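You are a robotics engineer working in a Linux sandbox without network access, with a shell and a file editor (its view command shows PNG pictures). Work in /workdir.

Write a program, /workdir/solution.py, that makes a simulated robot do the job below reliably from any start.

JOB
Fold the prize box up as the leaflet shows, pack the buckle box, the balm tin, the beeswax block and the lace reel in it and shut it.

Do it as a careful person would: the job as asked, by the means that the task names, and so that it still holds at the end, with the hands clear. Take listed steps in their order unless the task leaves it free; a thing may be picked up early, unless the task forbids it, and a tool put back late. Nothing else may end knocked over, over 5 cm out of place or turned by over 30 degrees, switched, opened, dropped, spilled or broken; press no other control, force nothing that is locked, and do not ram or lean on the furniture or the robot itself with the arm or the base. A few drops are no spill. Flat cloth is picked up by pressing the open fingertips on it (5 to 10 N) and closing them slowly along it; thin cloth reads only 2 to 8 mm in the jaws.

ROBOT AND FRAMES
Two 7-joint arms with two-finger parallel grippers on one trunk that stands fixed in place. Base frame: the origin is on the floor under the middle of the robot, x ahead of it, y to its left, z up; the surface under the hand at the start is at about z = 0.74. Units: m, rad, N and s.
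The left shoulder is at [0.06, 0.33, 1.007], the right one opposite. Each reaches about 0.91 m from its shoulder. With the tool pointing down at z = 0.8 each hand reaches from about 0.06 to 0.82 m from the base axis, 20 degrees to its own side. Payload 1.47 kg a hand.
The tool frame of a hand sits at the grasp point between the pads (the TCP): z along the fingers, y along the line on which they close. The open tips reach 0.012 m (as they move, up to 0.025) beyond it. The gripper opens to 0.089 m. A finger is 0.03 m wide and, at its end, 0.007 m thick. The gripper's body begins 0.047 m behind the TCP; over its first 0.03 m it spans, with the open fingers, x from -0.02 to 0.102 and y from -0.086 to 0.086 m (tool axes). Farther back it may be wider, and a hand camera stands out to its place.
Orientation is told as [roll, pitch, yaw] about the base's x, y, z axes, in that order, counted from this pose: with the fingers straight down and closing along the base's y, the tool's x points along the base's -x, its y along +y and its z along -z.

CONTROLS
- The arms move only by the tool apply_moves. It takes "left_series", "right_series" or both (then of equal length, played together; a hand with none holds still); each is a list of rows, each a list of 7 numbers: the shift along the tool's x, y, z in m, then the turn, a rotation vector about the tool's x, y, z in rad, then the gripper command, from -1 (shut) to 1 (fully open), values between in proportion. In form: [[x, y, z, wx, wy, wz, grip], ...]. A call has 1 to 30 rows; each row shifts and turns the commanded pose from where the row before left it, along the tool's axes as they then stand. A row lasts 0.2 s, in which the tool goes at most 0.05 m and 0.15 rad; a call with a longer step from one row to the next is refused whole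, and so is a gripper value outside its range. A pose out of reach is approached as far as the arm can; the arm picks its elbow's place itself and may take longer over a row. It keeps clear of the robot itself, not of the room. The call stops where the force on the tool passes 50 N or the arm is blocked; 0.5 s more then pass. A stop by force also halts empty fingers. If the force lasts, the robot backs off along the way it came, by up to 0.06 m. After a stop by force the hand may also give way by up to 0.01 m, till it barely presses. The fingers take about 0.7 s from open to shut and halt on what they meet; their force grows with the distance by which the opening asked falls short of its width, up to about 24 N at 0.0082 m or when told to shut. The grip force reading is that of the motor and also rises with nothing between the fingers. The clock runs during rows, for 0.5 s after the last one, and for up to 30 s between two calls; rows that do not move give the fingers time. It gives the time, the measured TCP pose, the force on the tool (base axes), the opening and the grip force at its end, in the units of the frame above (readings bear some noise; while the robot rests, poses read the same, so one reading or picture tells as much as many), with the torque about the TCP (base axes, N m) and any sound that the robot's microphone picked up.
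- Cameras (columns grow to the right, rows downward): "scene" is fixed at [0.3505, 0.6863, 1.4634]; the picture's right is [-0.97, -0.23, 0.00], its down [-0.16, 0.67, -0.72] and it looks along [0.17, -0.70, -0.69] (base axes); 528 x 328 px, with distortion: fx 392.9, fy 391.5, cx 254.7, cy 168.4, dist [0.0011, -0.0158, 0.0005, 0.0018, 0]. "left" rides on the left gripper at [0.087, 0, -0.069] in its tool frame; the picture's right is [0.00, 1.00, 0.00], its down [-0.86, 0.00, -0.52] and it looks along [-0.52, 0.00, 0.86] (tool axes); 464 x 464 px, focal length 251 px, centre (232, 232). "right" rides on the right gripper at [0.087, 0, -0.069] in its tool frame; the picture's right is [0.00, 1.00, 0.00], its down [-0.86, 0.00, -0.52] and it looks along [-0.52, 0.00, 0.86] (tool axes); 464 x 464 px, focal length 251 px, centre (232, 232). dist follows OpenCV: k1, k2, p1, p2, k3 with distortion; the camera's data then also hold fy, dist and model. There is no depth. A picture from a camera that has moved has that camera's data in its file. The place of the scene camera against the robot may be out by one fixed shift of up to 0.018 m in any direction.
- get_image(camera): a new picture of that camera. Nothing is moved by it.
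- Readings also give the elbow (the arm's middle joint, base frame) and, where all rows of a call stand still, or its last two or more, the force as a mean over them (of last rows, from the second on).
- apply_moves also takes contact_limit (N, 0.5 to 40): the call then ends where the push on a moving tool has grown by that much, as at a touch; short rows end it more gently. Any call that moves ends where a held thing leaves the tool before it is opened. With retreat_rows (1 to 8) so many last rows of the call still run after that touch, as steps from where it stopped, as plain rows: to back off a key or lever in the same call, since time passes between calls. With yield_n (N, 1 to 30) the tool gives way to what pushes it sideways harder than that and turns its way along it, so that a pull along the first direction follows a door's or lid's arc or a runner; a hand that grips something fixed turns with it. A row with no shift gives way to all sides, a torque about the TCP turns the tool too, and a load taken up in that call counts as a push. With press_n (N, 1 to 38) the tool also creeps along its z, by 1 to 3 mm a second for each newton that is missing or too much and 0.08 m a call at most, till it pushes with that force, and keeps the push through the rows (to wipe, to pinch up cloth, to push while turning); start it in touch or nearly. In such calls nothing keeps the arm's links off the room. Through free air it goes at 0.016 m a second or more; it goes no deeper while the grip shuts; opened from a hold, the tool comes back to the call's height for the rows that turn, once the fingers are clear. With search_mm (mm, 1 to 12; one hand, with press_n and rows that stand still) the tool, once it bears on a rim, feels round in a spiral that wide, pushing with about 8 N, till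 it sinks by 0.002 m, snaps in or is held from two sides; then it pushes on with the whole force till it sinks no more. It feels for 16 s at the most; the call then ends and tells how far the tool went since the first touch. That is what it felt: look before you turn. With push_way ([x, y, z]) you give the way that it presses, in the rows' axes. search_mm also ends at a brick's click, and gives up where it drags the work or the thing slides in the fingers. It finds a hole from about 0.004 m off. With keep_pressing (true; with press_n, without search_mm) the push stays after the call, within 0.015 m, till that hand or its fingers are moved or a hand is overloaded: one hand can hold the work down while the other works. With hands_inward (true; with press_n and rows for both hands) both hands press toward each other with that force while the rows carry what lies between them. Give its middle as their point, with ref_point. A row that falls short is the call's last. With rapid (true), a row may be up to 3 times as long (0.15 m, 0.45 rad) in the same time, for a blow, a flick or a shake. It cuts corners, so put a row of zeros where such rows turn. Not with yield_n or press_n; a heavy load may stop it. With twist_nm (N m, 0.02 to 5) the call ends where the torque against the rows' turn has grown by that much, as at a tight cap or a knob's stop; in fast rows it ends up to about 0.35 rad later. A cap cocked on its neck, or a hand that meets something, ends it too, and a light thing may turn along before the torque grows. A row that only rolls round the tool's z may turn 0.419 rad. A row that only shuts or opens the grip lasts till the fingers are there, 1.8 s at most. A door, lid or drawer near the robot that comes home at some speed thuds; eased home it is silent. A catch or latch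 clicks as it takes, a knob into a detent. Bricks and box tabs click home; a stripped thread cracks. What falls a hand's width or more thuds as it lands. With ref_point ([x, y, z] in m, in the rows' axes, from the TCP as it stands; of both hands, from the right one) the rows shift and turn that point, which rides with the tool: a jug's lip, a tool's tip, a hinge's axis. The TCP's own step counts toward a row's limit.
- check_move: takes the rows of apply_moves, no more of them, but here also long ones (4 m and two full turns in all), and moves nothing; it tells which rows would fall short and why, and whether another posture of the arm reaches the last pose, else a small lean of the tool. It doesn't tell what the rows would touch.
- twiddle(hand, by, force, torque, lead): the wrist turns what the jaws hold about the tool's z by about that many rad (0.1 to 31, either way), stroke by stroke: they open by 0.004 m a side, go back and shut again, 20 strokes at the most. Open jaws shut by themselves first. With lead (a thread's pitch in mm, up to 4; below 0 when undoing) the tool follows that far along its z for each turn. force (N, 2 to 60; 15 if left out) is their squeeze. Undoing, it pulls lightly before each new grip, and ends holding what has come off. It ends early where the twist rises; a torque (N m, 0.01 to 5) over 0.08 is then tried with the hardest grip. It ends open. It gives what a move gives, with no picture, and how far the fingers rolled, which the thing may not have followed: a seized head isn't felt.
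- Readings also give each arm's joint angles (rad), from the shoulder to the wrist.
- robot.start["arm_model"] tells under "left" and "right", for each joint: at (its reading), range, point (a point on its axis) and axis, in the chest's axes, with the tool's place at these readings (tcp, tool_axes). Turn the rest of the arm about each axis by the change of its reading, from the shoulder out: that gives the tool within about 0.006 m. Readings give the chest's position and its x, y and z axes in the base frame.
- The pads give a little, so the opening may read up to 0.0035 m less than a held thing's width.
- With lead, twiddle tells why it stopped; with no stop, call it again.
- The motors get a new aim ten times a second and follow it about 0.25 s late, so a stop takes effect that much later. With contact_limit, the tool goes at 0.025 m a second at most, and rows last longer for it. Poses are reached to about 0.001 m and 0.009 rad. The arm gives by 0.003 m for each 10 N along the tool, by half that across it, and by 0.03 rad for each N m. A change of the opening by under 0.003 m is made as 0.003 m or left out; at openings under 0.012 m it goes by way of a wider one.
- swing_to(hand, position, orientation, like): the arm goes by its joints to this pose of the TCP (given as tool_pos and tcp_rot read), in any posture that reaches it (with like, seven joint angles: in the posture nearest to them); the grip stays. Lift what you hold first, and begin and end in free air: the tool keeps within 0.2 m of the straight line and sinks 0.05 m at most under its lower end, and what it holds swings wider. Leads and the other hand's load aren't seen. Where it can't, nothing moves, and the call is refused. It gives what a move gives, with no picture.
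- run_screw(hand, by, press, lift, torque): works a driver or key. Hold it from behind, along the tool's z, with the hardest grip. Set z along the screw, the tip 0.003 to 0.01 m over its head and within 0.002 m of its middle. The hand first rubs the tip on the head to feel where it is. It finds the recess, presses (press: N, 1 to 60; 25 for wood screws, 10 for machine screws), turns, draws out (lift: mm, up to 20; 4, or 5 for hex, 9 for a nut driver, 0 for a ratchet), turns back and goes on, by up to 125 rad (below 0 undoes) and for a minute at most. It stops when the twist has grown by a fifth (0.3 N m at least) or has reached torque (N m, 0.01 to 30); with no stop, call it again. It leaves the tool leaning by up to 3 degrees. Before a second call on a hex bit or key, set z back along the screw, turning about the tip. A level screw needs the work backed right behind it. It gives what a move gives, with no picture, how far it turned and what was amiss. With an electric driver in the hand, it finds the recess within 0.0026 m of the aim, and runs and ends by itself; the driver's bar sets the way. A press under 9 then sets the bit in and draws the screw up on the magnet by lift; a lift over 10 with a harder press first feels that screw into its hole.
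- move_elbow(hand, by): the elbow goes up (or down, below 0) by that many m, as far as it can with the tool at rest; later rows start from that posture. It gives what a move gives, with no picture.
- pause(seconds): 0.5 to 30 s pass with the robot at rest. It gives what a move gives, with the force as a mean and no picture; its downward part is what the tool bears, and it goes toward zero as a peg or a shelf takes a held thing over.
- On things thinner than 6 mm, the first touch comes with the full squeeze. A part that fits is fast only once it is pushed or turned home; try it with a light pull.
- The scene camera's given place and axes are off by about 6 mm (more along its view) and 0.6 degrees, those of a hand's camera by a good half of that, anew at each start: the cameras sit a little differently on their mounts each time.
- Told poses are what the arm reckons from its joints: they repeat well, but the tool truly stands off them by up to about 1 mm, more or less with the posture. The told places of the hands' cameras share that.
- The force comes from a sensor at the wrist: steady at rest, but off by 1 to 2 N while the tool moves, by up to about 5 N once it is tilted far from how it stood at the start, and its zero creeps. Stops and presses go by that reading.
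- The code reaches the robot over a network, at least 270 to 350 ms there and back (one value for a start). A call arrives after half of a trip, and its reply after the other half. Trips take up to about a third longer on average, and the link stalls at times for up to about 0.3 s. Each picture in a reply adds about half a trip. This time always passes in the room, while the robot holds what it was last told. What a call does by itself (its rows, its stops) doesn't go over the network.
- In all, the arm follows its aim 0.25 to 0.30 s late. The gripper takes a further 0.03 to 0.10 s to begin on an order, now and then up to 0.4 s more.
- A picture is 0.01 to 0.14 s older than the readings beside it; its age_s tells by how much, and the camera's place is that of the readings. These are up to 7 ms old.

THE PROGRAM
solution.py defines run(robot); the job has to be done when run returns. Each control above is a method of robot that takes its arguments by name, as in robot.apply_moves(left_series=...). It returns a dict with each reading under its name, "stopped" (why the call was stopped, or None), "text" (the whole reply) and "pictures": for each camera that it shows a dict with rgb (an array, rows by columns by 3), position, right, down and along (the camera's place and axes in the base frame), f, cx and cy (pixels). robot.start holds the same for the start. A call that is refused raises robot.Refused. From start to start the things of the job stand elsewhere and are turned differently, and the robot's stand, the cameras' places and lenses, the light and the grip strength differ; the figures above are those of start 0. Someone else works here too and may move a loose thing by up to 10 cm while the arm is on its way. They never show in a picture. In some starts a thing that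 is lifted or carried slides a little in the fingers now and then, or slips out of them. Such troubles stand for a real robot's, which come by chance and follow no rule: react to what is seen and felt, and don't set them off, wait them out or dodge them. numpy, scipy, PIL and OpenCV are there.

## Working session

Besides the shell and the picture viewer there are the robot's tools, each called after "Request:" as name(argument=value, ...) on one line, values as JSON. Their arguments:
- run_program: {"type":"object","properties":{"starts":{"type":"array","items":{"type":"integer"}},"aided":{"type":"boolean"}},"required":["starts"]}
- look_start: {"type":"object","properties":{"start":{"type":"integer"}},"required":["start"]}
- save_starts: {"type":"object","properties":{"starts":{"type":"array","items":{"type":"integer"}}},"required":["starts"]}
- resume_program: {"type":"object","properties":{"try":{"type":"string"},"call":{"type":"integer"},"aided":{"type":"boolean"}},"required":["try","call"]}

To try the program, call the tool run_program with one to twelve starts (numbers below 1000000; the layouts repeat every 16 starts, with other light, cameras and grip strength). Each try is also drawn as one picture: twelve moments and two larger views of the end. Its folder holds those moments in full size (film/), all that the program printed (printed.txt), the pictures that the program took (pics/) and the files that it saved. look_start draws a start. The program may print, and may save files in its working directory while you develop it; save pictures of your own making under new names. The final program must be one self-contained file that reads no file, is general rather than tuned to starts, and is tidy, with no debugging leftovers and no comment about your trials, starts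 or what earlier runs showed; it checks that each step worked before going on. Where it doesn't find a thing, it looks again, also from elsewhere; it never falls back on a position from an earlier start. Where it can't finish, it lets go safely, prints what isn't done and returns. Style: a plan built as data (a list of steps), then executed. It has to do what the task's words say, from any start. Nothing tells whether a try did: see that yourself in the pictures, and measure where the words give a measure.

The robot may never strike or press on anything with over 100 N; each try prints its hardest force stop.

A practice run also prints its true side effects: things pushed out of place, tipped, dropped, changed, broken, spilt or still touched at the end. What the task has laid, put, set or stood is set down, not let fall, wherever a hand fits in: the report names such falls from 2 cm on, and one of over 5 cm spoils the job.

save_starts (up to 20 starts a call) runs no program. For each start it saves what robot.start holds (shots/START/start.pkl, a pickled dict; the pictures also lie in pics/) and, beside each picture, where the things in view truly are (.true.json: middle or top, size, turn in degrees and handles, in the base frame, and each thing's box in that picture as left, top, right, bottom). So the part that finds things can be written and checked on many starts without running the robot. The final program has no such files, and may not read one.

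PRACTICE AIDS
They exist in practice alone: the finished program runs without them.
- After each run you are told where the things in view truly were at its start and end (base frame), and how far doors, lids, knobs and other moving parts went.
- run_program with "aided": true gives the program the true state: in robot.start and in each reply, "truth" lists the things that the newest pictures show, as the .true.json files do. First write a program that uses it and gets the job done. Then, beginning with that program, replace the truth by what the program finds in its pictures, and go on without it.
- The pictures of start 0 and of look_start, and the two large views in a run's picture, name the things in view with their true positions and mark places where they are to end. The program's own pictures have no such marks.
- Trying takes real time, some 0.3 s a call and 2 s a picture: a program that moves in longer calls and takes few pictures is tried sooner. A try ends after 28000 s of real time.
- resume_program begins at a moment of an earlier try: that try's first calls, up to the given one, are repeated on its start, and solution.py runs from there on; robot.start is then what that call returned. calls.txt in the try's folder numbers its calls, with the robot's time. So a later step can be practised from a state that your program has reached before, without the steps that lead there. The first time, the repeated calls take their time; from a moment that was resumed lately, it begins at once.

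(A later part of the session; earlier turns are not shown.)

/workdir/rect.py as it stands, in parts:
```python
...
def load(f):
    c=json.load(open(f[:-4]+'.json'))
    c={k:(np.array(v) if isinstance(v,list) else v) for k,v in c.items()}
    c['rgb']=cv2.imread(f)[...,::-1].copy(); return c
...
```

```bash
cd /workdir; cat src/fold1.py
```

```text
NOSE=[vec(x,y,z) for x in(-SIDE,SIDE) for y,z in((6.5,0),(-6.5,0),(13,-7),(-13,-7))]
def touch(F,p,normal,heading,lean):
    """shut fingers touching, at p, a face with this outward normal"""
    m=F.axes@normal; axes=F.pose((0,0,0),heading,lean).axes
    h=np.array([-(axes@c)@m for c in NOSE]); wt=np.exp((h-h.max())/0.7)
    return F.pose(p,heading,lean,by=wt@NOSE/wt.sum())
def face(out,a): return sin(a)*way(out)-cos(a)*UP
def crease(arms,F,hand,heading,hinge,out,top,r=38,wait=1,start=45):
    C=lambda a,r=r,off=0:touch(F,on_flap(hinge,out,a,r,off),face(out,a),heading,way(out)*np.interp(a,[90,160],[22,8]))
    first=C(start,r,8)
    tag('crease0'); arms.move({hand:travel(arms,hand,first,62)+at(20,first)})
    tag('crease'); arms.move({hand:at(10,*[C(a) for a in np.linspace(start+10,top,10)])})
    arms.reply=arms.robot.pause(seconds=wait); arms.note({})
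    tag('ease'); arms.move({hand:at(12,*[C(a) for a in np.linspace(top,80,7)[1:]])+at(20,C(70,r,6),C(70,r,6).at_height(70))})
def side(arms,F,hand,top):
    sg=SG[hand]; out=90-90*sg; hd=ACROSS[hand]; L=49
    hinge=lift(arms,F,hand,hd,(sg*91.5,0),out,L,11,((-sg*20,0),(-sg*22,0)))
    H=lambda a,r=36,w=50:pad_pose(F,on_flap(hinge,out,a,r),hd,out,w,np.interp(a,[72,110],[18,24]))
    tag('over'); arms.move({hand:at(5,H(76))+at(8,*[H(a,36,np.interp(a,[80,120],[50,26])) for a in (85,95,105,115)])+at(10,H(100,42,26),H(85,L+3,26),H(80,L+15,26))})
    arms.move({hand:at(10,arms.pose[hand].but(grip=-1))})
    crease(arms,F,hand,hd,hinge,out,top)
def drag(arms,F,by):
    p=F.pose((0,0,2),0)
    tag('drag'); arms.move({'right':travel(arms,'right',p)+at(30,p.moved(UP*6))+at(4,p.moved(-UP*5))+at(10,p.moved(-UP*5+by))+at(20,p.moved(UP*60+by))})
def d_(a): return vec(0,-cos(a),sin(a))
def n_(a): return vec(0,-sin(a),-cos(a))
def chain(y0,f,wt,iw,r): return vec(0,y0,1.5)+49*d_(f)+6.7*d_(f+wt)+r*d_(f+wt+iw)
def front_crease(arms,F,hand,R=-3):
    hd=ALONG[hand]; out=270; L=101.5
    P=lambda p,w,ln,f=1:pad_pose(F,p,hd,out,w,ln,f)
    start=P(vec(0,-76.5-L-7,-3),56,13)
    tag('approach'); arms.move({hand:travel(arms,hand,start)+at(30,start.moved(UP*7))+at(3,start),OTHER[hand]:hold_path(arms,F,OTHER[hand],(0,48),(0,31),20,ACROSS[OTHER[hand]])})
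    hinge,pre=catch_edge(arms,F,hand,hd,(0,-76.5),out,L,7,56,13,-3)
    y0=hinge[1]+0.5
    skin=lambda f,wt,iw,r:chain(y0,f,wt,iw,r)+1.5*n_(f+wt+iw)
    tag('lift'); arms.move({hand:at(6,*[P(skin(f,t/2,t/2,46)-UP*3-d_(f)*3,56,13) for f,t in ((3,6),(8,14),(14,20),(25,22),(40,22),(55,22))])})
    tag('slide'); arms.move({hand:at(6,P(skin(60,7,7,27),56,16),P(skin(64,4,4,R),40,19))+at(4,P(skin(64,4,4,R),25,19),P(skin(64,4,4,R),12,19))})
    def pinch(f,wt,iw,r=R,grip=-1):
        return F.pose(chain(y0,f,wt,iw,r) if r>0 else chain(y0,f,wt,0,r),hd,way(out)*(90-f-wt-iw),grip)
    tag('pinch'); arms.move({hand:at(2,pinch(64,7,0))})
    for ft in (((52,30,0),(40,55,0)),((28,80,0),(20,98,0))):
        tag(f'crease{ft[-1]}'); arms.move({hand:at(6,*[pinch(*k) for k in ft])})
    arms.reply=arms.robot.pause(seconds=2); arms.note({})
    tag('ease'); arms.move({hand:at(10,pinch(26,75,0),pinch(31,55,0))+at(10,pinch(31,55,0,grip=grip_for(24)))+at(15,pinch(31,55,0,62,grip_for(24)))})
    tag('shut'); arms.move({hand:at(10,arms.pose[hand].but(grip=-1))})
    return y0
def roll(arms,F,hand,y0,ks=None):
    hd=ALONG[hand]
    def press(f,wt,iw,more=0,r=35):
        a=f+wt+iw
        return touch(F,chain(y0,f,wt,iw,r)+(1.5-more)*n_(a),n_(a),hd,way(270)*np.interp(a,[100,180,220,270],[16,0,-10,-18]))
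    first=press(46,15,0,-6)
    tag('behind'); arms.move({hand:at(20,first.but(tip=vec(*first.tip[:2],arms.pose[hand].tip[2])),first)})
    for k in ks or ((55,50,10),(72,58,12),(82,68,14),(86,80,16),(88,88,22),(89,90,35),(90,90,50),(90,90,65),(90,90,80),(90,90,90),(90,90,90,3),(90,90,90,6)):
        tag(f'in{k}'); arms.move({hand:at(5,press(*k))})
        if np.linalg.norm(arms.force(hand))>32: break
        if k[2] in(51,): pic(arms,'right')
    pic(arms,'right')
    tag('let'); arms.move({hand:at(5,arms.pose[hand].moved(F.axes@vec(0,14,6)))})
    tag('out'); arms.move({hand:at(20,arms.pose[hand].at_height(90).but(lean=vec(0,0,0)))})

def ear(arms,F,hand,end,top=130,z=14,wait=3):
    sg=SG[hand]; o=vec(sg*(91.5+z*0.22),end*73.2,0)
    def G(a,off=0):
        d=vec(-sg*sin(a),end*cos(a),0); n=vec(sg*cos(a),end*sin(a),0)
        corner=vec(SIDE*np.clip(n[0]*3,-1,1),13*np.clip(n[1]*3,-1,1),0); sup=SIDE*abs(n[0])+13*abs(n[1])
        p=o+36*d+corner; p=p+n*(sup+1.5+off-(p-o)@n)
        return F.pose(p+UP*z,ALONG[hand])
    tag('ear0'); arms.move({hand:travel(arms,hand,G(0,20),70)+at(25,G(0,20))})
    tag('ear'); arms.move({hand:at(12,*[G(a) for a in np.linspace(0,top,13)])})
    arms.reply=arms.robot.pause(seconds=wait); arms.note({})
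    tag('back'); arms.move({hand:at(20,*[G(a) for a in (130,110,90,70,60)])+at(30,G(60).at_height(70))})

def square(arms,F,top=90):
    S=lambda h,a,off=0:touch(F,on_flap((SG[h]*91.5,0),90-90*SG[h],a,40,off),face(90-90*SG[h],a),ALONG[h],vec(SG[h]*14,0,0))
    tag('square0'); arms.move({h:travel(arms,h,S(h,60,8),75)+at(25,S(h,60,8)) for h in HANDS})
    tag('square'); arms.move({h:at(6,S(h,75),S(h,top),S(h,top),S(h,top)) for h in HANDS})
    tag('square1'); arms.move({h:at(10,S(h,70,4))+at(25,S(h,70,4).at_height(80)) for h in HANDS})
def front_lift(arms,F,hand):
    hd=ALONG[hand]; out=270; L=101.5
    P=lambda p,w,ln,f=1:pad_pose(F,p,hd,out,w,ln,f)
    start=P(vec(0,-76.5-L-7,-3),56,13)
    tag('approach'); arms.move({hand:travel(arms,hand,start)+at(30,start.moved(UP*7))+at(3,start),OTHER[hand]:hold_path(arms,F,OTHER[hand],(0,48),(0,31),20,ACROSS[OTHER[hand]])})
    hinge,pre=catch_edge(arms,F,hand,hd,(0,-76.5),out,L,7,56,13,-3)
    y0=hinge[1]+0.5
    skin=lambda f,wt,iw,r:chain(y0,f,wt,iw,r)+1.5*n_(f+wt+iw)
    tag('lift'); arms.move({hand:at(6,*[P(skin(f,t/2,t/2,46)-UP*3-d_(f)*3,56,13) for f,t in ((3,6),(8,14),(14,20),(25,22),(40,22),(55,22))])})
    tag('up'); arms.move({hand:at(8,P(skin(68,6,5,36),56,13),P(skin(82,6,5,36),50,13))})
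    for k in ((90,8,7),(92,20,10),(92,35,9),(92,50,8)):
        tag(f'break{k}'); arms.move({hand:at(6,P(skin(*k,36),40,13))})
    tag('off'); arms.move({hand:at(12,P(skin(80,35,3,38),40,13),P(skin(60,25,2,42),40,13),P(skin(52,22,2,60),40,13))})
    tag('shut'); arms.move({hand:at(10,arms.pose[hand].but(grip=-1))})
    return y0
def angle_under(arms,F,hand,hinge,out):
    m=arms.measured(hand); C=F.local(np.array([m.tip+m.axes@c for c in NOSE]))-vec(*hinge,1.5)
    aa=np.arange(60,180,0.25); gap=[min(C@face(out,a)) for a in aa]
    return float(np.interp(-1.2,gap,aa))
def crease(arms,F,hand,heading,hinge,out,top,r=38,start=42):
    C=lambda a,r=r,off=0:touch(F,on_flap(hinge,out,a,r,off),face(out,a),heading,way(out)*np.interp(a,[90,160],[22,8]))
    first=C(start,r,6)
    tag('crease0'); arms.move({hand:travel(arms,hand,first,62)+at(20,first)})
    aim=top+6
    tag('crease'); arms.move({hand:at(10,*[C(a) for a in np.linspace(start+10,140,8)])+at(3,C(aim))})
    for i in range(6):
        arms.reply=arms.robot.pause(seconds=3); arms.note({})
        now=angle_under(arms,F,hand,hinge,out); print('   est',round(now,1),'aim',round(aim,1))
        if now>top-1.5: break
        aim+=min(4,0.7*(top-now)); arms.move({hand:at(2,C(aim))})
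    arms.reply=arms.robot.pause(seconds=5); arms.note({})
    tag('ease'); arms.move({hand:at(12,*[C(a) for a in np.linspace(top,80,7)[1:]])+at(20,C(70,r,6),C(70,r,6).at_height(70))})
def ear(arms,F,hand,end,top=130,z=14,wait=3):
    sg=SG[hand]; o=vec(sg*92,end*73.2,0)
    def G(a,off=0):
        d=vec(-sg*sin(a),end*cos(a),0); n=vec(sg*cos(a),end*sin(a),0)
        corner=vec(SIDE*np.clip(n[0]*3,-1,1),13*np.clip(n[1]*3,-1,1),0); sup=SIDE*abs(n[0])+13*abs(n[1])
        p=o+36*d+corner; p=p+n*(sup+1.5+off-(p-o)@n)
        return F.pose(p+UP*z,ALONG[hand])
    tag('ear0'); arms.move({hand:travel(arms,hand,G(-35,14),70)+at(25,G(-35,14))})
    tag('ear'); arms.move({hand:at(12,*[G(a) for a in np.linspace(-35,top,14)])})
    arms.reply=arms.robot.pause(seconds=wait); arms.note({})
    tag('back'); arms.move({hand:at(20,*[G(a) for a in (130,110,90,70,60)])+at(30,G(60).at_height(70))})
def flap_up(arms,F,hand,hd,hinge,out,L,push,hold,top,leans=(18,24)):
    hinge=lift(arms,F,hand,hd,hinge,out,L,push,hold)
    r=L-11
    H=lambda a,r=r,w=50:pad_pose(F,on_flap(hinge,out,a,r),hd,out,w,np.interp(a,[72,110],leans))
    tag('over'); arms.move({hand:at(5,H(76))+at(8,*[H(a,r,np.interp(a,[80,120],[50,26])) for a in (85,95,105,115)])+at(10,H(100,r+6,26),H(85,L+3,26),H(80,L+15,26))})
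    arms.move({hand:at(10,arms.pose[hand].but(grip=-1))})
    crease(arms,F,hand,hd,hinge,out,top,r=L-9)
def base_pose(p,heading,lean=(0,0,0),grip=-1):
    pose=Pose(p,heading,lean,grip); return pose.moved(UP*lowest(pose))
def carry(arms,path,sink=3.5):
    spots={'left':(-40,-10,3),'right':(35,185,3)}
    look={'left':(450,(0,8,0)),'right':(-90,(0,-8,0))}
    look['left']=(look['left'][0],look['left'][1])
    P=lambda h,k,dz=0:base_pose(Frame(*k).point(spots[h])+UP*dz,*look[h])
    tag('carry0'); arms.move({h:travel(arms,h,P(h,path[0]),75)+at(30,P(h,path[0],7))+at(4,P(h,path[0],-sink)) for h in HANDS})
    ks=[]
    for a,b in zip(path,path[1:]):
        a,b=vec(*a),vec(*b); n=int(np.ceil((np.hypot(*(b-a)[:2])+3.3*abs(b-a)[2])/15))
        ks+=[a+(b-a)*(i+1)/n for i in range(n)]
    tag('carry'); arms.move({h:at(20,*[P(h,k,-sink) for k in ks]) for h in HANDS})
    tag('carry1'); arms.move({h:at(4,P(h,path[-1],3))+at(25,P(h,path[-1],75)) for h in HANDS})
def grab_front(arms,F,hand='left',z=18):
    p=F.pose((0,-73.2,z),ALONG[hand],grip=grip_for(36))
    tag('grab0'); arms.move({hand:travel(arms,hand,p,75)+at(20,p)})
    tag('grab'); arms.move({hand:at(5,p.but(grip=grip_for(18)),p.but(grip=-1),p.but(grip=-1),p.but(grip=-1))})
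def let_front(arms,hand='left'):
    p=arms.pose[hand].but(grip=grip_for(36))
    tag('let'); arms.move({hand:at(5,p,p,p)+at(25,p.at_height(75))})
def swing(arms,F,G):
    grab_front(arms,F)
    n=int(np.ceil((np.linalg.norm(G.origin-F.origin)+3*abs(G.yaw-F.yaw))/15))
    Fs=[Frame(*(F.origin+(G.origin-F.origin)*s)[:2],F.yaw+(G.yaw-F.yaw)*s) for s in np.linspace(0,1,n+1)[1:]]
    tag('swing'); arms.move({'left':at(25,*[f.pose((0,-73.2,18.5),540) for f in Fs])})
    let_front(arms)
def e_(a): return vec(0,cos(a),sin(a))
def on_lid(b,l,r,off=0,y0=76.5): return vec(0,y0,1.5)+49.5*e_(b)+r*e_(b+l)+(1.5+off)*face(90,b+l)
def lid_lift(arms,F):
    hand='right'; hd=180; out=90; L=194
    P=lambda p,w=58,ln=8:pad_pose(F,p,hd,out,w,ln)
    start=P(vec(0,76.5+L+7,-1))
    tag('approach'); arms.move({hand:travel(arms,hand,start)+at(30,start.moved(UP*7))+at(3,start)})
    hinge,pre=catch_edge(arms,F,hand,hd,(0,76.5),out,L,6,58,8,-1)
    y0=hinge[1]
    for ks in (((2,2),(5,4),(9,6),(14,8),(20,8)),((30,8),(40,8),(50,8),(60,8))):
        tag('raise'); arms.move({hand:at(8,*[P(on_lid(b,l,144.5-pre,0,y0)-UP*2.5,58,np.interp(b,[20,60],[8,16])) for b,l in ks])})
    for ks in (((70,6),(80,6),(88,6)),((91,12),(92,18),(92,24))):
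        tag('stand'); arms.move({hand:at(10,*[P(on_lid(b,l,130),58,16) for b,l in ks])})
    arms.reply=arms.robot.pause(seconds=4); arms.note({})
    tag('back'); arms.move({hand:at(15,*[P(on_lid(b,l,130),58,16) for b,l in ((85,10),(70,8),(55,8),(45,8))])})
    tag('back'); arms.move({hand:at(25,arms.pose[hand].at_height(215))})
def lid_lift(arms,F,top=50):
    hand='right'; hd=180
    def G(b,grip=-1,up=0):
        tilt=0.45*b; a=90+tilt
        return F.pose(vec(0,76.5,1.5)+192.5*e_(b)+(13+up)*e_(a),hd,(0,-tilt,0),grip)
    wide=grip_for(34)
    tag('grab0'); arms.move({hand:travel(arms,hand,G(0,wide),70)+at(20,G(0,wide))})
    tag('grab'); arms.move({hand:at(5,G(0,grip_for(12)),G(0),G(0),G(0))})
    for bs in ((5,10,15,20),(30,40,top)):
        tag('raise'); arms.move({hand:at(12,*[G(b) for b in bs])})
    arms.reply=arms.robot.pause(seconds=2); arms.note({})
    tag('lower'); arms.move({hand:at(15,G(40),G(28))+at(5,*[G(28,wide)]*3)+at(20,G(28,wide,50))})
    tag('shut'); arms.move({hand:at(5,G(28,-1,50))})
def push_pose(F,b,l,off=0,r=120):
    a=b+l; lean=np.interp(a,[100,170],[25,12])
    if a<65: return F.pose(on_lid(b,l,144.5)+vec(0,off,0),180,(0,lean,0),by=(0,-13,-23))
    return touch(F,on_lid(b,l,r,off),face(90,a),180,(0,lean,0))
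def lid_stand(arms,F):
    hand='right'
    first=push_pose(F,22,0,15)
    tag('behind'); arms.move({hand:travel(arms,hand,first,150)+at(25,first)})
    for ks in (((25,2),(35,3),(45,4),(55,5)),((65,6),(75,7),(85,8)),((91,12),(92,20),(92,27))):
        tag('stand'); arms.move({hand:at(12,*[push_pose(F,*k) for k in ks])})
    arms.reply=arms.robot.pause(seconds=4); arms.note({})
    tag('back'); arms.move({hand:at(18,*[push_pose(F,*k) for k in ((85,18),(70,14),(55,12),(45,10))])+at(25,push_pose(F,45,10,10).at_height(215))})
def lid_lift(arms,F,top=62):
    hand='right'; hd=180
    def G(b,grip=-1,up=0):
        tilt=min(25,0.6*b); a=90+tilt
        return F.pose(vec(0,76.5,1.5)+(192.5+min(1.5,b/5))*e_(b)+(13+up)*e_(a),hd,(0,-tilt,0),grip)
    wide=grip_for(44); Y=F.axes@vec(0,1,0); first=G(0,grip_for(50)).moved(Y*14)
    tag('grab0'); arms.move({hand:travel(arms,hand,first,70)+at(20,first)})
    tag('grab'); arms.move({hand:at(5,G(0,grip_for(30)),G(0,grip_for(12)),G(0),G(0),G(0))})
    for bs in ((5,10,15,20),(30,40,50,top)):
        tag('raise'); arms.move({hand:at(12,*[G(b) for b in bs])})
    arms.reply=arms.robot.pause(seconds=2); arms.note({})
    tag('lower'); arms.move({hand:at(15,G(50),G(40),G(30),G(20))+at(5,*[G(20,wide)]*3)+at(20,G(20,wide,50))})
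    tag('shut'); arms.move({hand:at(5,G(20,-1,50))})
def push_pose(F,b,l,off=0,r=120):
    a=b+l; lean=np.interp(a,[50,100,170],[38,25,12])
    if a<52: return F.pose(on_lid(b,l,144.5)+vec(0,off,0),180,(0,lean,0),by=(0,-13,-np.interp(a,[6,14],[8,23])))
    return touch(F,on_lid(b,l,r,off),face(90,a),180,(0,lean,0))
def lid_stand(arms,F):
    hand='right'
    first=push_pose(F,6,0,22)
    tag('behind'); arms.move({hand:travel(arms,hand,first,120)+at(25,first)})
    for ks in (((6,0),(14,0),(25,1),(35,2),(45,3),(55,4)),((65,5),(75,6),(85,7)),((91,12),)):
        tag('stand'); arms.move({hand:at(12,*[push_pose(F,*k) for k in ks])})
    arms.reply=arms.robot.pause(seconds=4); arms.note({})
    tag('back'); arms.move({hand:at(18,*[push_pose(F,*k) for k in ((85,8),(70,6),(55,4),(40,2),(30,2))])+at(25,push_pose(F,30,5,25),push_pose(F,30,5,25).at_height(215))})
def lid_shut(arms,F):
    B=lambda z,off=0,y=-78:touch(F,vec(0,y-off,z),vec(0,-1,0),630,(0,-25,0))
    first=push_pose(F,30,2,20)
    tag('behind'); arms.move({'right':travel(arms,'right',first,215)+at(25,first),'left':travel(arms,'left',B(40,8),90)+at(25,B(40,8))+at(4,B(40,0.5))})
    for ks in (((32,6),(45,8),(60,8),(75,8),(88,8)),((91,15),(92,22),(92,30)),((92,38),(92,46)),((91,54),(91,60),(90,66))):
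        tag('close'); arms.move({'right':at(12,*[push_pose(F,*k,r=np.interp(k[1],[10,50],[120,105])) for k in ks])})
    pic(arms,'left')
    tag('tuck'); arms.move({'left':at(10,B(46,22),B(88,22))+at(4,B(84,0,-76),B(78,0,-62))})
    tag('tuck'); arms.move({'left':at(4,B(70,0,-63.5)),'right':at(4,push_pose(F,90,72,r=105))})
    for l in (75,79):
        tag('enter'); arms.move({'right':at(3,push_pose(F,90,l,r=105))})
    tag('tuck'); arms.move({'left':at(6,B(70,12),B(46,12),B(46,0.5))})
    for l in (84,88,90,92,93.5):
        tag('press'); arms.move({'right':at(3,push_pose(F,90,l,r=105))})
    arms.reply=arms.robot.pause(seconds=4); arms.note({})
    tag('free'); arms.move({'right':at(4,arms.pose['right'].moved(UP*20))+at(25,arms.pose['right'].at_height(200)),'left':at(6,B(46,15))})
    arms.reply=arms.robot.pause(seconds=4); arms.note({})
THINGS={'buckle box':(66,(-35,-26)),'balm tin':(52,(-42,32)),'beeswax block':(60,(38,30)),'lace reel':(48,(44,-25))}
def grasp_pose(p,heading,w,lean=(0,0,0)):
    g=grip_for(w); pose=Pose(p,heading,lean,g); return pose.moved(-pose.axes[:,2]*tip_at(g))
def pack(arms,F,name,t):
    w,spot=THINGS[name]; hand='left'; c=1000*vec(*t['centre']); hd=wrap(t['yaw']+90,390)
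    hd=hd if hd<=480 else hd-180
    if hd<300: hd+=180
    p=grasp_pose(vec(c[0],c[1],TABLE+12+4),hd,w); wide=grip_for(min(88,w+24))
    tag('pick'); arms.move({hand:travel(arms,hand,p.but(grip=wide),90)+at(20,p.but(grip=wide))})
    tag('pick'); arms.move({hand:at(5,p.but(grip=grip_for(w+5)),*[p.but(grip=grip_for(w-10))]*3)})
    g=grip_for(w-10); p=p.but(grip=g)
    tag('lift1'); arms.move({hand:at(15,p.at_height(90))})
    q=grasp_pose(F.point((*spot,3+4)),F.yaw+630,w).but(grip=g)
    tag('place'); arms.move({hand:travel(arms,hand,q,90)+at(20,q.moved(UP*12))})
    tag('place'); arms.move({hand:at(3,q.moved(-UP*3))},contact_limit=3)
    o=arms.pose[hand].but(grip=grip_for(w+7))
    tag('open'); arms.move({hand:at(3,o,o,o)+at(20,o.at_height(90))})
def on_lip(l,fl,r,off=0): return vec(0,76.5,51)+143*e_(90+l)+r*e_(90+l+fl)+(1.5+off)*face(90,90+l+fl)
def lid_shut(arms,F):
    B=lambda z,off=0,y=-78:touch(F,vec(0,y-off,z),vec(0,-1,0),630,(0,-25,0))
    T=lambda l,fl,r=31,off=0:touch(F,on_lip(l,fl,r,off),face(90,90+l+fl),630,(0,-25,0))
    R=lambda b,l:push_pose(F,b,l,r=np.interp(l,[10,50],[120,75]))
    first=push_pose(F,30,2,20)
    tag('behind'); arms.move({'right':travel(arms,'right',first,215)+at(25,first),'left':travel(arms,'left',B(40,8),90)+at(25,B(40,8))+at(4,B(40,0.5))})
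    for ks in (((32,2),(45,4),(60,6),(75,8),(88,8)),((91,15),(92,22),(92,30),(92,38),(92,46),(91,54),(90,62))):
        tag('close'); arms.move({'right':at(12,*[R(*k) for k in ks])})
    pic(arms,'left')
    a=T(62,55,31,6)
    tag('round'); arms.move({'left':at(12,B(40,32),B(40,32).at_height(a.tip[2]-TABLE+3),a)})
    for ks in (((62,65),(62,78)),((62,90),(63,100)),((66,104,29),(70,104,25))):
        tag('tuck'); arms.move({'left':at(4,*[T(*k) for k in ks]),'right':at(3,R(90,ks[-1][0]))})
    for l in (74,78):
        tag('enter'); arms.move({'right':at(3,R(90,l)),'left':at(3,B(67,0,-64))})
    tag('tuck'); arms.move({'left':at(6,B(67,14),B(46,14),B(46,0.5))})
    for l in (84,88,91.5):
        tag('press'); arms.move({'right':at(3,R(90,l))})
    arms.reply=arms.robot.pause(seconds=6); arms.note({})
    tag('free'); arms.move({'right':at(4,arms.pose['right'].moved(UP*20))+at(25,arms.pose['right'].at_height(200)),'left':at(6,B(46,15))})
    arms.reply=arms.robot.pause(seconds=10); arms.note({})
```

```bash
cd /workdir; for f in e8.py e9.py e10.py e11.py e12.py e14.py e15.py t1.py t2.py; do echo "### $f"; cat $f; done
```

```text
### e8.py
def run(robot):
    arms=Arms(robot); F=true_frame(robot.start)
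    tag('turn'); arms.move({'right':at(45,F.pose((100,0,200),0)),'left':at(45,F.pose((-170,0,200),540))})
    drag(arms,F,vec(-55,0,0)); pic(arms,'right'); F=true_frame(arms.reply); print(F.origin,F.yaw)
    arms.move({'right':at(45,F.pose((150,0,120),90))})
    side(arms,F,'right',152)
    tag('apart'); arms.move({h:travel(arms,h,F.pose((SG[h]*130,0,90),hd)) for h,hd in(('right',0),('left',450))})
    side(arms,F,'left',152)
    ear(arms,F,'left',-1,152); ear(arms,F,'left',1,152)
    tag('apart'); arms.move({h:travel(arms,h,F.pose((SG[h]*130,0,90),ALONG[h])) for h in HANDS})
    tag('hold'); arms.move({'left':hold_path(arms,F,'left',(-30,0),(-18,0),6)})
    ear(arms,F,'right',1,152); ear(arms,F,'right',-1,152)
    square(arms,F); pic(arms,'right'); F=true_frame(arms.reply)
    tag('apart'); arms.move({'right':travel(arms,'right',F.pose((30,-150,100),0)),'left':travel(arms,'left',F.pose((-30,50,100),450))})
    y0=front_lift(arms,F,'right')
    roll(arms,F,'right',y0,((65,28,3),(85,36,6),(90,50,8),(90,65,8),(90,80,10),(90,88,20),(90,90,35),(90,90,50),(90,90,65),(90,90,80),(90,90,90),(90,90,90,3),(90,90,90,6)))
    tag('apart'); arms.move({'right':travel(arms,'right',F.pose((90,-50,130),0)),'left':travel(arms,'left',F.pose((-60,60,130),450))})
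    pic(arms,'right')
### e9.py
def run(robot):
    arms=Arms(robot); F=true_frame(robot.start); hand='right'; hd=270
    y0=front_lift(arms,F,'right')
    def press(f,wt,iw,more=0,r=35):
        a=f+wt+iw
        return touch(F,chain(y0,f,wt,iw,r)+(1.5-more)*n_(a),n_(a),hd,way(270)*np.interp(a,[100,180,220,270],[16,4,-2,-2]))
    first=press(46,15,0,-6)
    tag('behind'); arms.move({hand:at(20,arms.pose[hand].at_height(125),first.at_height(125),first)})
    tag('roll'); arms.move({hand:at(5,*[press(*k) for k in ((65,28,3),(85,36,6),(90,50,8),(90,80,10),(90,90,35),(90,90,55,0,42),(90,90,66,0,44))])})
    Y=F.axes@vec(0,1,0)
    h=arms.pose['left']
    for i in range(1,14):
        f=arms.force(hand)@Y; z=F.local(arms.measured(hand).tip)[2]
        dz=np.clip(4.5+0.45*i-z,-3,3)*0.7-0.3
        tag(f'push{i}'); arms.move({hand:at(3,arms.pose[hand].moved(-Y*3+UP*dz)),'left':at(3,h.moved(Y*max(0,f-3)*0.35))})
        if arms.force(hand)@Y>36 or 'click' in arms.reply['text'] or F.local(arms.measured(hand).tip)[1]<-53: break
    for i in range(4):
        tag(f'down{i}'); arms.move({hand:at(3,arms.pose[hand].moved(-UP*2.5))})
        if 'click' in arms.reply['text']: break
    tag('let'); arms.move({hand:at(3,arms.measured(hand).moved(Y*8+UP*2)),'left':at(1,h)})
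    top=F.pose((0,-73,53),270)
    tag('out'); arms.move({hand:at(20,arms.pose[hand].at_height(65).but(lean=vec(0,0,0)),top.at_height(65),top.at_height(56))})
    for z in (50,46,42):
        tag(f'seat'); arms.move({hand:at(2,top.at_height(z))})
    tag('out'); arms.move({hand:at(20,top.at_height(80))})
    tag('apart'); arms.move({'right':travel(arms,'right',F.pose((90,-50,130),90)),'left':travel(arms,'left',F.pose((-90,60,130),450))})
    pic(arms,'right')
### e10.py
def run(robot):
    arms,F=resumed(robot); F=true_frame(robot.start)
    for hand in ('right','left'):
        sg=SG[hand]
        tag('apart'); arms.move({h:travel(arms,h,F.pose((SG[h]*130,200,90),ACROSS[h] if h==hand else ALONG[h])) for h in HANDS})
        flap_up(arms,F,hand,ACROSS[hand],(sg*87,212),90-90*sg,39,14,((-sg*20,205),(-sg*22,0)),155)
    tag('apart'); arms.move({'right':travel(arms,'right',F.pose((60,280,90),0)),'left':travel(arms,'left',F.pose((-60,160,90),540))})
    pic(arms,'right')
    flap_up(arms,F,'right',0,(25,269),90,40,14,((-30,170),(-15,-20)),166)
    tag('apart'); arms.move({'right':travel(arms,'right',F.pose((90,150,130),0)),'left':travel(arms,'left',F.pose((-120,60,130),540))})
    pic(arms,'right')
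### e11.py
def crease(arms,F,hand,heading,hinge,out,top,r=38,start=42):
    C=lambda a,r=r,off=0:touch(F,on_flap(hinge,out,a,r,off),face(out,a),heading,way(out)*np.interp(a,[90,160],[22,8]))
    first=C(start,r,6)
    tag('crease0'); arms.move({hand:travel(arms,hand,first,62)+at(20,first)})
    tag('crease'); arms.move({hand:at(10,*[C(a) for a in np.linspace(start+10,140,8)])+at(3,C(top+6))})
    arms.reply=arms.robot.pause(seconds=5); arms.note({})
    tag('ease'); arms.move({hand:at(12,*[C(a) for a in np.linspace(top,80,7)[1:]])+at(20,C(70,r,6),C(70,r,6).at_height(70))})
def run(robot):
    arms,F=resumed(robot); F=true_frame(robot.start)
    tag('apart'); arms.move({'right':travel(arms,'right',F.pose((200,250,150),180)),'left':travel(arms,'left',F.pose((0,-73,90),540))})
    swing(arms,F,Frame(420,-110,-180))
    pic(arms,'right'); F=true_frame(arms.reply); print(F.origin,F.yaw)
    tag('apart'); arms.move({'right':travel(arms,'right',F.pose((0,300,90),180)),'left':travel(arms,'left',F.pose((0,130,90),540))})
    flap_up(arms,F,'right',180,(0,269),90,40,14,((0,190),(0,-24),15,540),146)
    pic(arms,'right'); F=true_frame(arms.reply); print(F.origin,F.yaw)
    grab_front(arms,F)
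    lid_lift(arms,F)
    let_front(arms)
    pic(arms,'right','left')
### e12.py
def run(robot):
    arms,F=resumed(robot); hand='right'; hd=180; hinge=(0,270); out=90; r=29
    C=lambda a,r=r,off=0:touch(F,on_flap(hinge,out,a,r,off),face(out,a),hd,way(out)*np.interp(a,[90,160],[22,8]))
    first=C(42,r,6)
    tag('crease0'); arms.move({hand:travel(arms,hand,first,62)+at(20,first)})
    tag('crease'); arms.move({hand:at(10,*[C(a) for a in np.linspace(52,128,8)])})
    arms.reply=arms.robot.pause(seconds=4); arms.note({})
    tag('ease'); arms.move({hand:at(12,*[C(a) for a in np.linspace(120,60,6)])+at(20,C(55,r,6),C(55,r,6).at_height(70))})
    F=true_frame(arms.reply)
    grab_front(arms,F)
    tag('up'); lid_lift(arms,F)
    lid_stand(arms,F)
    let_front(arms)
    tag('apart'); arms.move({'right':at(40,F.pose((60,300,215),180)),'left':at(40,Pose((480,180,TABLE+200),400))})
    pic(arms,'left'); T=dict(truth(arms.reply))
    for name in THINGS: pack(arms,F,name,T[name])
    pic(arms,'left'); F=true_frame(arms.reply)
    tag('shut'); arms.move({'left':at(5,arms.pose['left'].but(grip=-1))})
    lid_shut(arms,F)
    pic(arms,'right','left')
### e14.py
def slide(arms,F,G):
    n=int(np.ceil((np.linalg.norm(G.origin-F.origin)+3*abs(G.yaw-F.yaw))/15))
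    Fs=[Frame(*(F.origin+(G.origin-F.origin)*s)[:2],F.yaw+(G.yaw-F.yaw)*s) for s in np.linspace(0,1,n+1)[1:]]
    tag('swing'); arms.move({'left':at(25,*[f.pose((0,-73.2,18.5),540) for f in Fs])})
    DBG['frame']=G
def tilt_tray(arms,F,top=38):
    tag('Hold'); arms.move({'right':hold_path(arms,F,'right',(0,110),(0,36),4,180)})
    T=lambda a:F.pose(vec(0,76.5,1.5)+149.7*d_(a)+17*e_(90-a),540,(0,a,0))
    for aa in ((5,10),(15,20),(30,top)):
        tag('Tilt'); arms.move({'left':at(8,*[T(a) for a in aa])})
    arms.reply=arms.robot.pause(seconds=2); arms.note({})
    tag('Untilt'); arms.move({'left':at(15,*[T(a) for a in (30,20,10,4,0)])})
    p=arms.pose['right']
    tag('Off'); arms.move({'right':at(20,p.moved(-p.axes[:,2]*110))})
def push_pose(F,b,l,off=0,r=120,edge=144.5):
    a=b+l; lean=np.interp(a,[50,100,170],[38,25,12])
    if a<52: return F.pose(on_lid(b,l,edge)+vec(0,off,0),180,(0,lean,0),by=(0,-13,-np.interp(a,[6,14],[8,23])))
    return touch(F,on_lid(b,l,r,off),face(90,a),180,(0,lean,0))
def back_up(arms,F):
    hand='right'; hd=180
    P=lambda b,l,off=0:push_pose(F,b,l,off,165,183)
    first=P(4,0,22)
    tag('Behind'); arms.move({hand:travel(arms,hand,first,120)+at(25,first)})
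    for ks in (((4,0),(9,0),(14,0)),((25,1),(35,2),(45,3),(55,4)),((65,4),(75,4),(85,5),(90,6))):
        tag('Stand'); arms.move({hand:at(12,*[P(*k) for k in ks])}); pic(arms,'scene')
    tag('Back'); arms.move({hand:at(25,*[P(*k) for k in ((70,4),(55,3),(40,2),(30,2))])+at(25,P(30,5,25),P(30,5,25).at_height(235))}); pic(arms,'scene')
    D=lambda b,off=0:touch(F,on_lid(b,0,110,-3-off),-face(90,b),hd,(0,-10,0))
    tag('Lay'); arms.move({hand:at(25,D(60,5).at_height(235),D(60,5))+at(15,*[D(b) for b in (50,40,30,20,10,4)])+at(3,D(0,-1))})
    arms.reply=arms.robot.pause(seconds=8); arms.note({})
    tag('Off'); arms.move({hand:at(20,D(0,140))}); pic(arms,'scene')
def run(robot):
    arms,F=resumed(robot); F=true_frame(robot.start)
    tag('apart'); arms.move({'right':travel(arms,'right',F.pose((200,250,150),180)),'left':travel(arms,'left',F.pose((0,-73,90),540))})
    grab_front(arms,F); G=Frame(420,-110,-180); slide(arms,F,G)
    pic(arms,'scene'); tilt_tray(arms,G)
    pic(arms,'scene')
    back_up(arms,G)
    tag('apart'); arms.move({'right':travel(arms,'right',G.pose((0,300,200),180))})
    H=Frame(400,-110,-90); slide(arms,G,H); let_front(arms); pic(arms,'scene'); F=true_frame(arms.reply); print(F.origin,F.yaw)
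    for hand in ('right','left'):
        sg=SG[hand]
        tag('apart'); arms.move({h:travel(arms,h,F.pose((SG[h]*130,200,130),ACROSS[h] if h==hand else ALONG[h])) for h in HANDS})
        tag('Hold'); arms.move({OTHER[hand]:hold_path(arms,F,OTHER[hand],(-sg*20,205),(-sg*22,0))}); pic(arms,'scene')
        flap_up(arms,F,hand,ACROSS[hand],(sg*87,212),90-90*sg,39,14,None,155)
    tag('Apart'); arms.move({'right':travel(arms,'right',F.pose((60,280,150),0)),'left':travel(arms,'left',F.pose((-120,60,150),540))})
    pic(arms,'scene')
### e15.py
def run(robot):
    arms=Arms(robot); out=[]
    for x in (330,580):
        tag('turn'); arms.move({'left':at(45,Pose((x,210,TABLE+320),180)),'right':at(45,Pose((x,-260,TABLE+320),180))})
        for c in HANDS:
            r=robot.get_image(camera=c); out.append((c,r['pictures'][c],arms.measured(c).tcp,arms.measured(c).axes,r.get('truth')))
    r=robot.get_image(camera='scene'); out.append(('scene',r['pictures']['scene'],None,None,r.get('truth')))
    pickle.dump((out,robot.start.get('truth')),open('survey.pkl','wb'))
### t1.py
exec(open('src/motion.py').read()); exec(open('src/see.py').read())
import pickle,glob,time
from mont import mont
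np.set_printoptions(precision=1,suppress=True,linewidth=200)
acc=0;wacc=0
xs=np.arange(-160,160,0.5); ys=np.arange(330,-200,-0.5); X,Y=np.meshgrid(xs,ys); P=np.stack([X,Y,0*X+3],-1)
for f in sorted(glob.glob('runs/047*/survey.pkl')):
    out,T=pickle.load(open(f,'rb')); t=[t for t in T if t['name']=='prize box'][0]
    views=[View(c,p,np.zeros(6)) for c,p,*_ in out[:4]]; M={h:np.zeros(6) for h in HANDS}
    t0=time.time(); b=search(Box(Frame(0,0,0)),views); s0=b.support(views,3); b=fit(b,views,mounts=M,reaches=(12,10,7,4,3,2,2)); s=b.support(views)
    print(f[5:16],b.frame.origin[:2]-1000*vec(*t['centre'][:2]),round(wrap(b.frame.yaw-t['yaw']),1),round(s0[0]/s0[1],2),round(s[0]/s[1],2),round(s[1]),round(time.time()-t0,1),M)
    for v in views:
        s=b.support([v])
        if s[1]>500:
            px=v.camera.pixels(b.frame.point(P)); w=sample(v.clear,px); im=sample(v.shade,px); im=im-np.median(im[500:800,200:440][w[500:800,200:440]>0])
            acc=acc+w*im; wacc=wacc+w
im=np.clip((acc/wacc+0.25)/0.6,0,1)*255; im=cv2.resize(np.dstack([im]*3).astype(np.uint8),None,fx=1.5,fy=1.5,interpolation=cv2.INTER_CUBIC)
for _,_,_,o in PANELS.values():
    cv2.polylines(im,[np.array([((x+160)*3*16+4,(330-y)*3*16+4) for x,y in o],np.int32)],True,(0,0,255),1,cv2.LINE_AA,4)
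cv2.imwrite('v/m.png',im)
### t2.py
exec(open('src/motion.py').read()); exec(open('src/see.py').read())
import pickle,glob,time
from mont import mont
ims=[]
for f in sorted(glob.glob('runs/047*/survey.pkl')):
    out,T=pickle.load(open(f,'rb'))
    views=[View(c,p,np.zeros(6)) for c,p,*_ in out[:4]]; G=Ground(views); print(G.edge,end=' ')
    a=0;w=1e-6
    for v in views:
        px,sh=from_above(v,0); a=a+sh[...,None]*sample(v.rgb,px); w=w+sh[...,None]
    im=(a/w).astype(np.uint8); im[G.map<0]=im[G.map<0]//2+np.array([0,120,0],np.uint8); im[int((G.edge-100)/4)]=(255,0,0)
    ims.append(im[::-1,::-1,::-1].copy())
mont(ims,4,1.3,label=False)
```

```bash
cd /workdir; cat mont.py; python t2.py; ls runs | tail -5; ls runs/047*
```

```text
import sys,cv2,numpy as np
def mont(files,cols,scale=1.0,out='v/m.png',rot=False,label=True):
    ims=[]
    for f in files:
        im=cv2.imread(f) if isinstance(f,str) else f
        if rot: im=im[::-1,::-1].copy()
        im=cv2.resize(im,None,fx=scale,fy=scale,interpolation=cv2.INTER_CUBIC)
        if label and isinstance(f,str): cv2.putText(im,f.split('/')[-1][:-4],(5,18),0,0.6,(0,255,0),2)
        ims.append(im)
    H=max(i.shape[0] for i in ims);W=max(i.shape[1] for i in ims)
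    rows=(len(ims)+cols-1)//cols
    O=np.zeros((H*rows,W*cols,3),np.uint8)
    for k,i in enumerate(ims): O[(k//cols)*H:(k//cols)*H+i.shape[0],(k%cols)*W:(k%cols)*W+i.shape[1]]=i
    cv2.imwrite(out,O)
if __name__=='__main__':
    cols=int(sys.argv[1]); sc=float(sys.argv[2]); rot=sys.argv[3]=='r'
    mont(sys.argv[4:],cols,sc,rot=rot)
272.0 312.0 272.0 320.0 360.0 220.0 220.0 316.0 047_start19
047_start20
047_start21
047_start22
047_start23
runs/047_start16:
calls.txt
film
film.png
pics
poses.txt
printed.txt
solution.py
survey.pkl

runs/047_start17:
calls.txt
film
film.png
pics
poses.txt
printed.txt
solution.py
survey.pkl

runs/047_start18:
calls.txt
film
film.png
pics
poses.txt
printed.txt
solution.py
survey.pkl

runs/047_start19:
calls.txt
film
film.png
pics
poses.txt
printed.txt
solution.py
survey.pkl

runs/047_start20:
calls.txt
film
film.png
pics
poses.txt
printed.txt
solution.py
survey.pkl

runs/047_start21:
calls.txt
film
film.png
pics
poses.txt
printed.txt
solution.py
survey.pkl

runs/047_start22:
calls.txt
film
film.png
pics
poses.txt
printed.txt
solution.py
survey.pkl

runs/047_start23:
calls.txt
film
film.png
pics
poses.txt
printed.txt
solution.py
survey.pkl
```

View /workdir/start0/pics/000_scene.png

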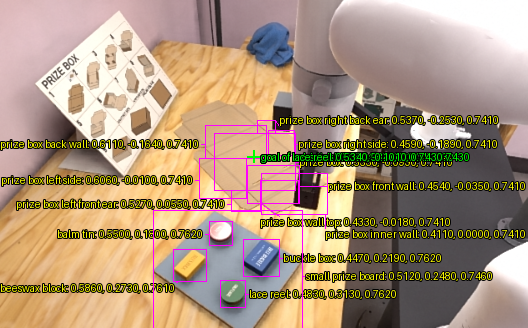

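View /workdir/v/m.png

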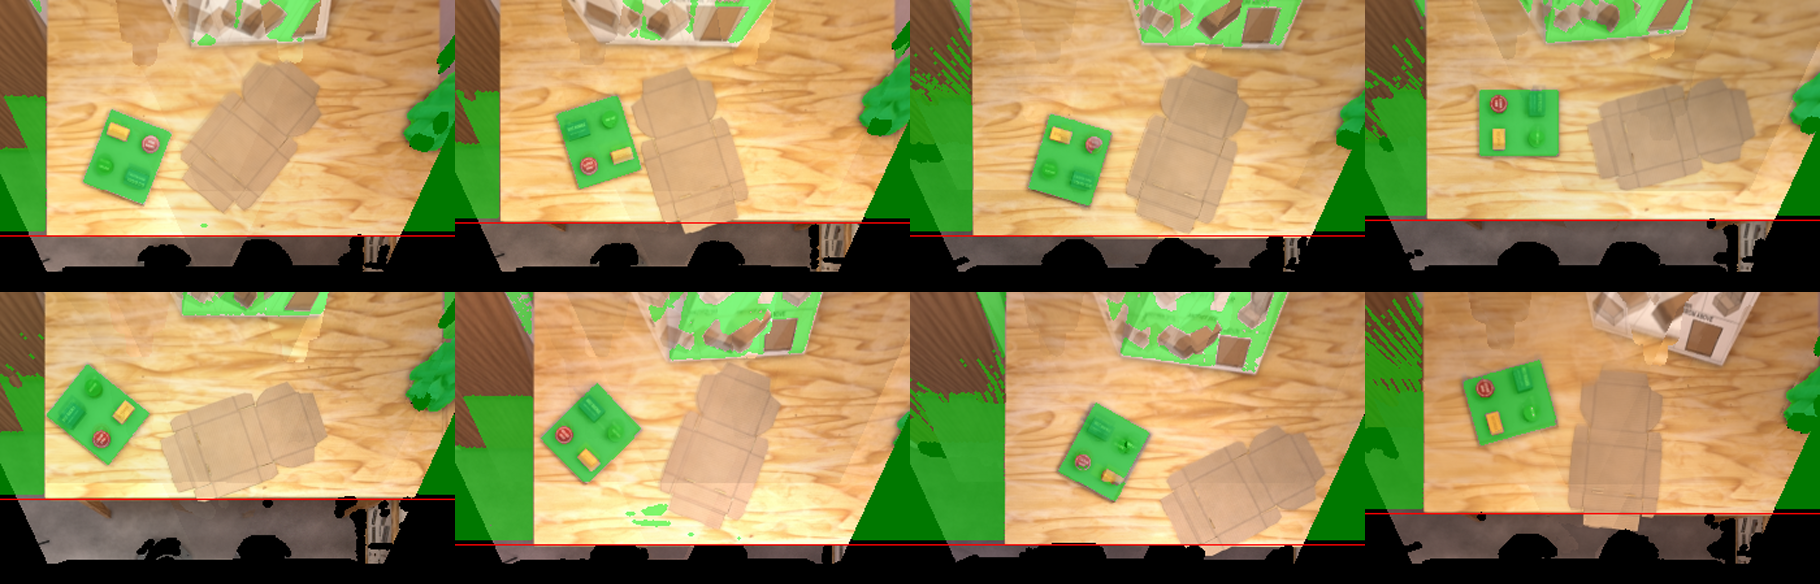

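```bash
cd /workdir; python - <<'E'
import json,glob
for s in range(16):
    T={}
    for f in glob.glob(f'shots/{s}/pics/*.true.json'):
        d=json.load(open(f)); d=d if isinstance(d,list) else d.get('things',d)
        for t in d: T[t['name']]=t
    o=f'{s}: '
    for k,t in T.items():
        if k.startswith('prize box ') or k in('buckle box','balm tin','beeswax block','lace reel'): continue
        c=t.get('centre') or t.get('top'); 
        o+=f"{k}({c[0]*1000:.0f},{c[1]*1000:.0f}|{t.get('yaw')}) "
    print(o[:260])
E
```

```text
0: prize box(533,-99|-129.0) small prize board(512,248|69.0) 
1: prize box(475,-101|-73.0) 
2: prize box(481,-193|-109.0) small prize board(500,147|73.0) 
3: prize box(570,-238|-166.0) 
4: prize box(524,-51|-161.0) small prize board(622,333|-39.0) 
5: prize box(469,-156|-111.0) 
6: prize box(367,-328|-153.0) small prize board(503,42|-118.0) 
7: prize box(453,-130|-95.0) small prize board(651,191|-164.0) 
8: prize box(566,-111|-171.0) small prize board(647,286|-172.0) 
9: prize box(541,-157|159.0) 
10: prize box(480,-256|-134.0) small prize board(449,91|-96.0) 
11: prize box(411,-125|-90.0) small prize board(481,180|-147.0) 
12: prize box(410,-200|-68.0) small prize board(617,139|95.0) 
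13: prize box(493,-141|-109.0) 
14: prize box(599,-128|136.0) 
15: prize box(459,-35|-147.0) 
```

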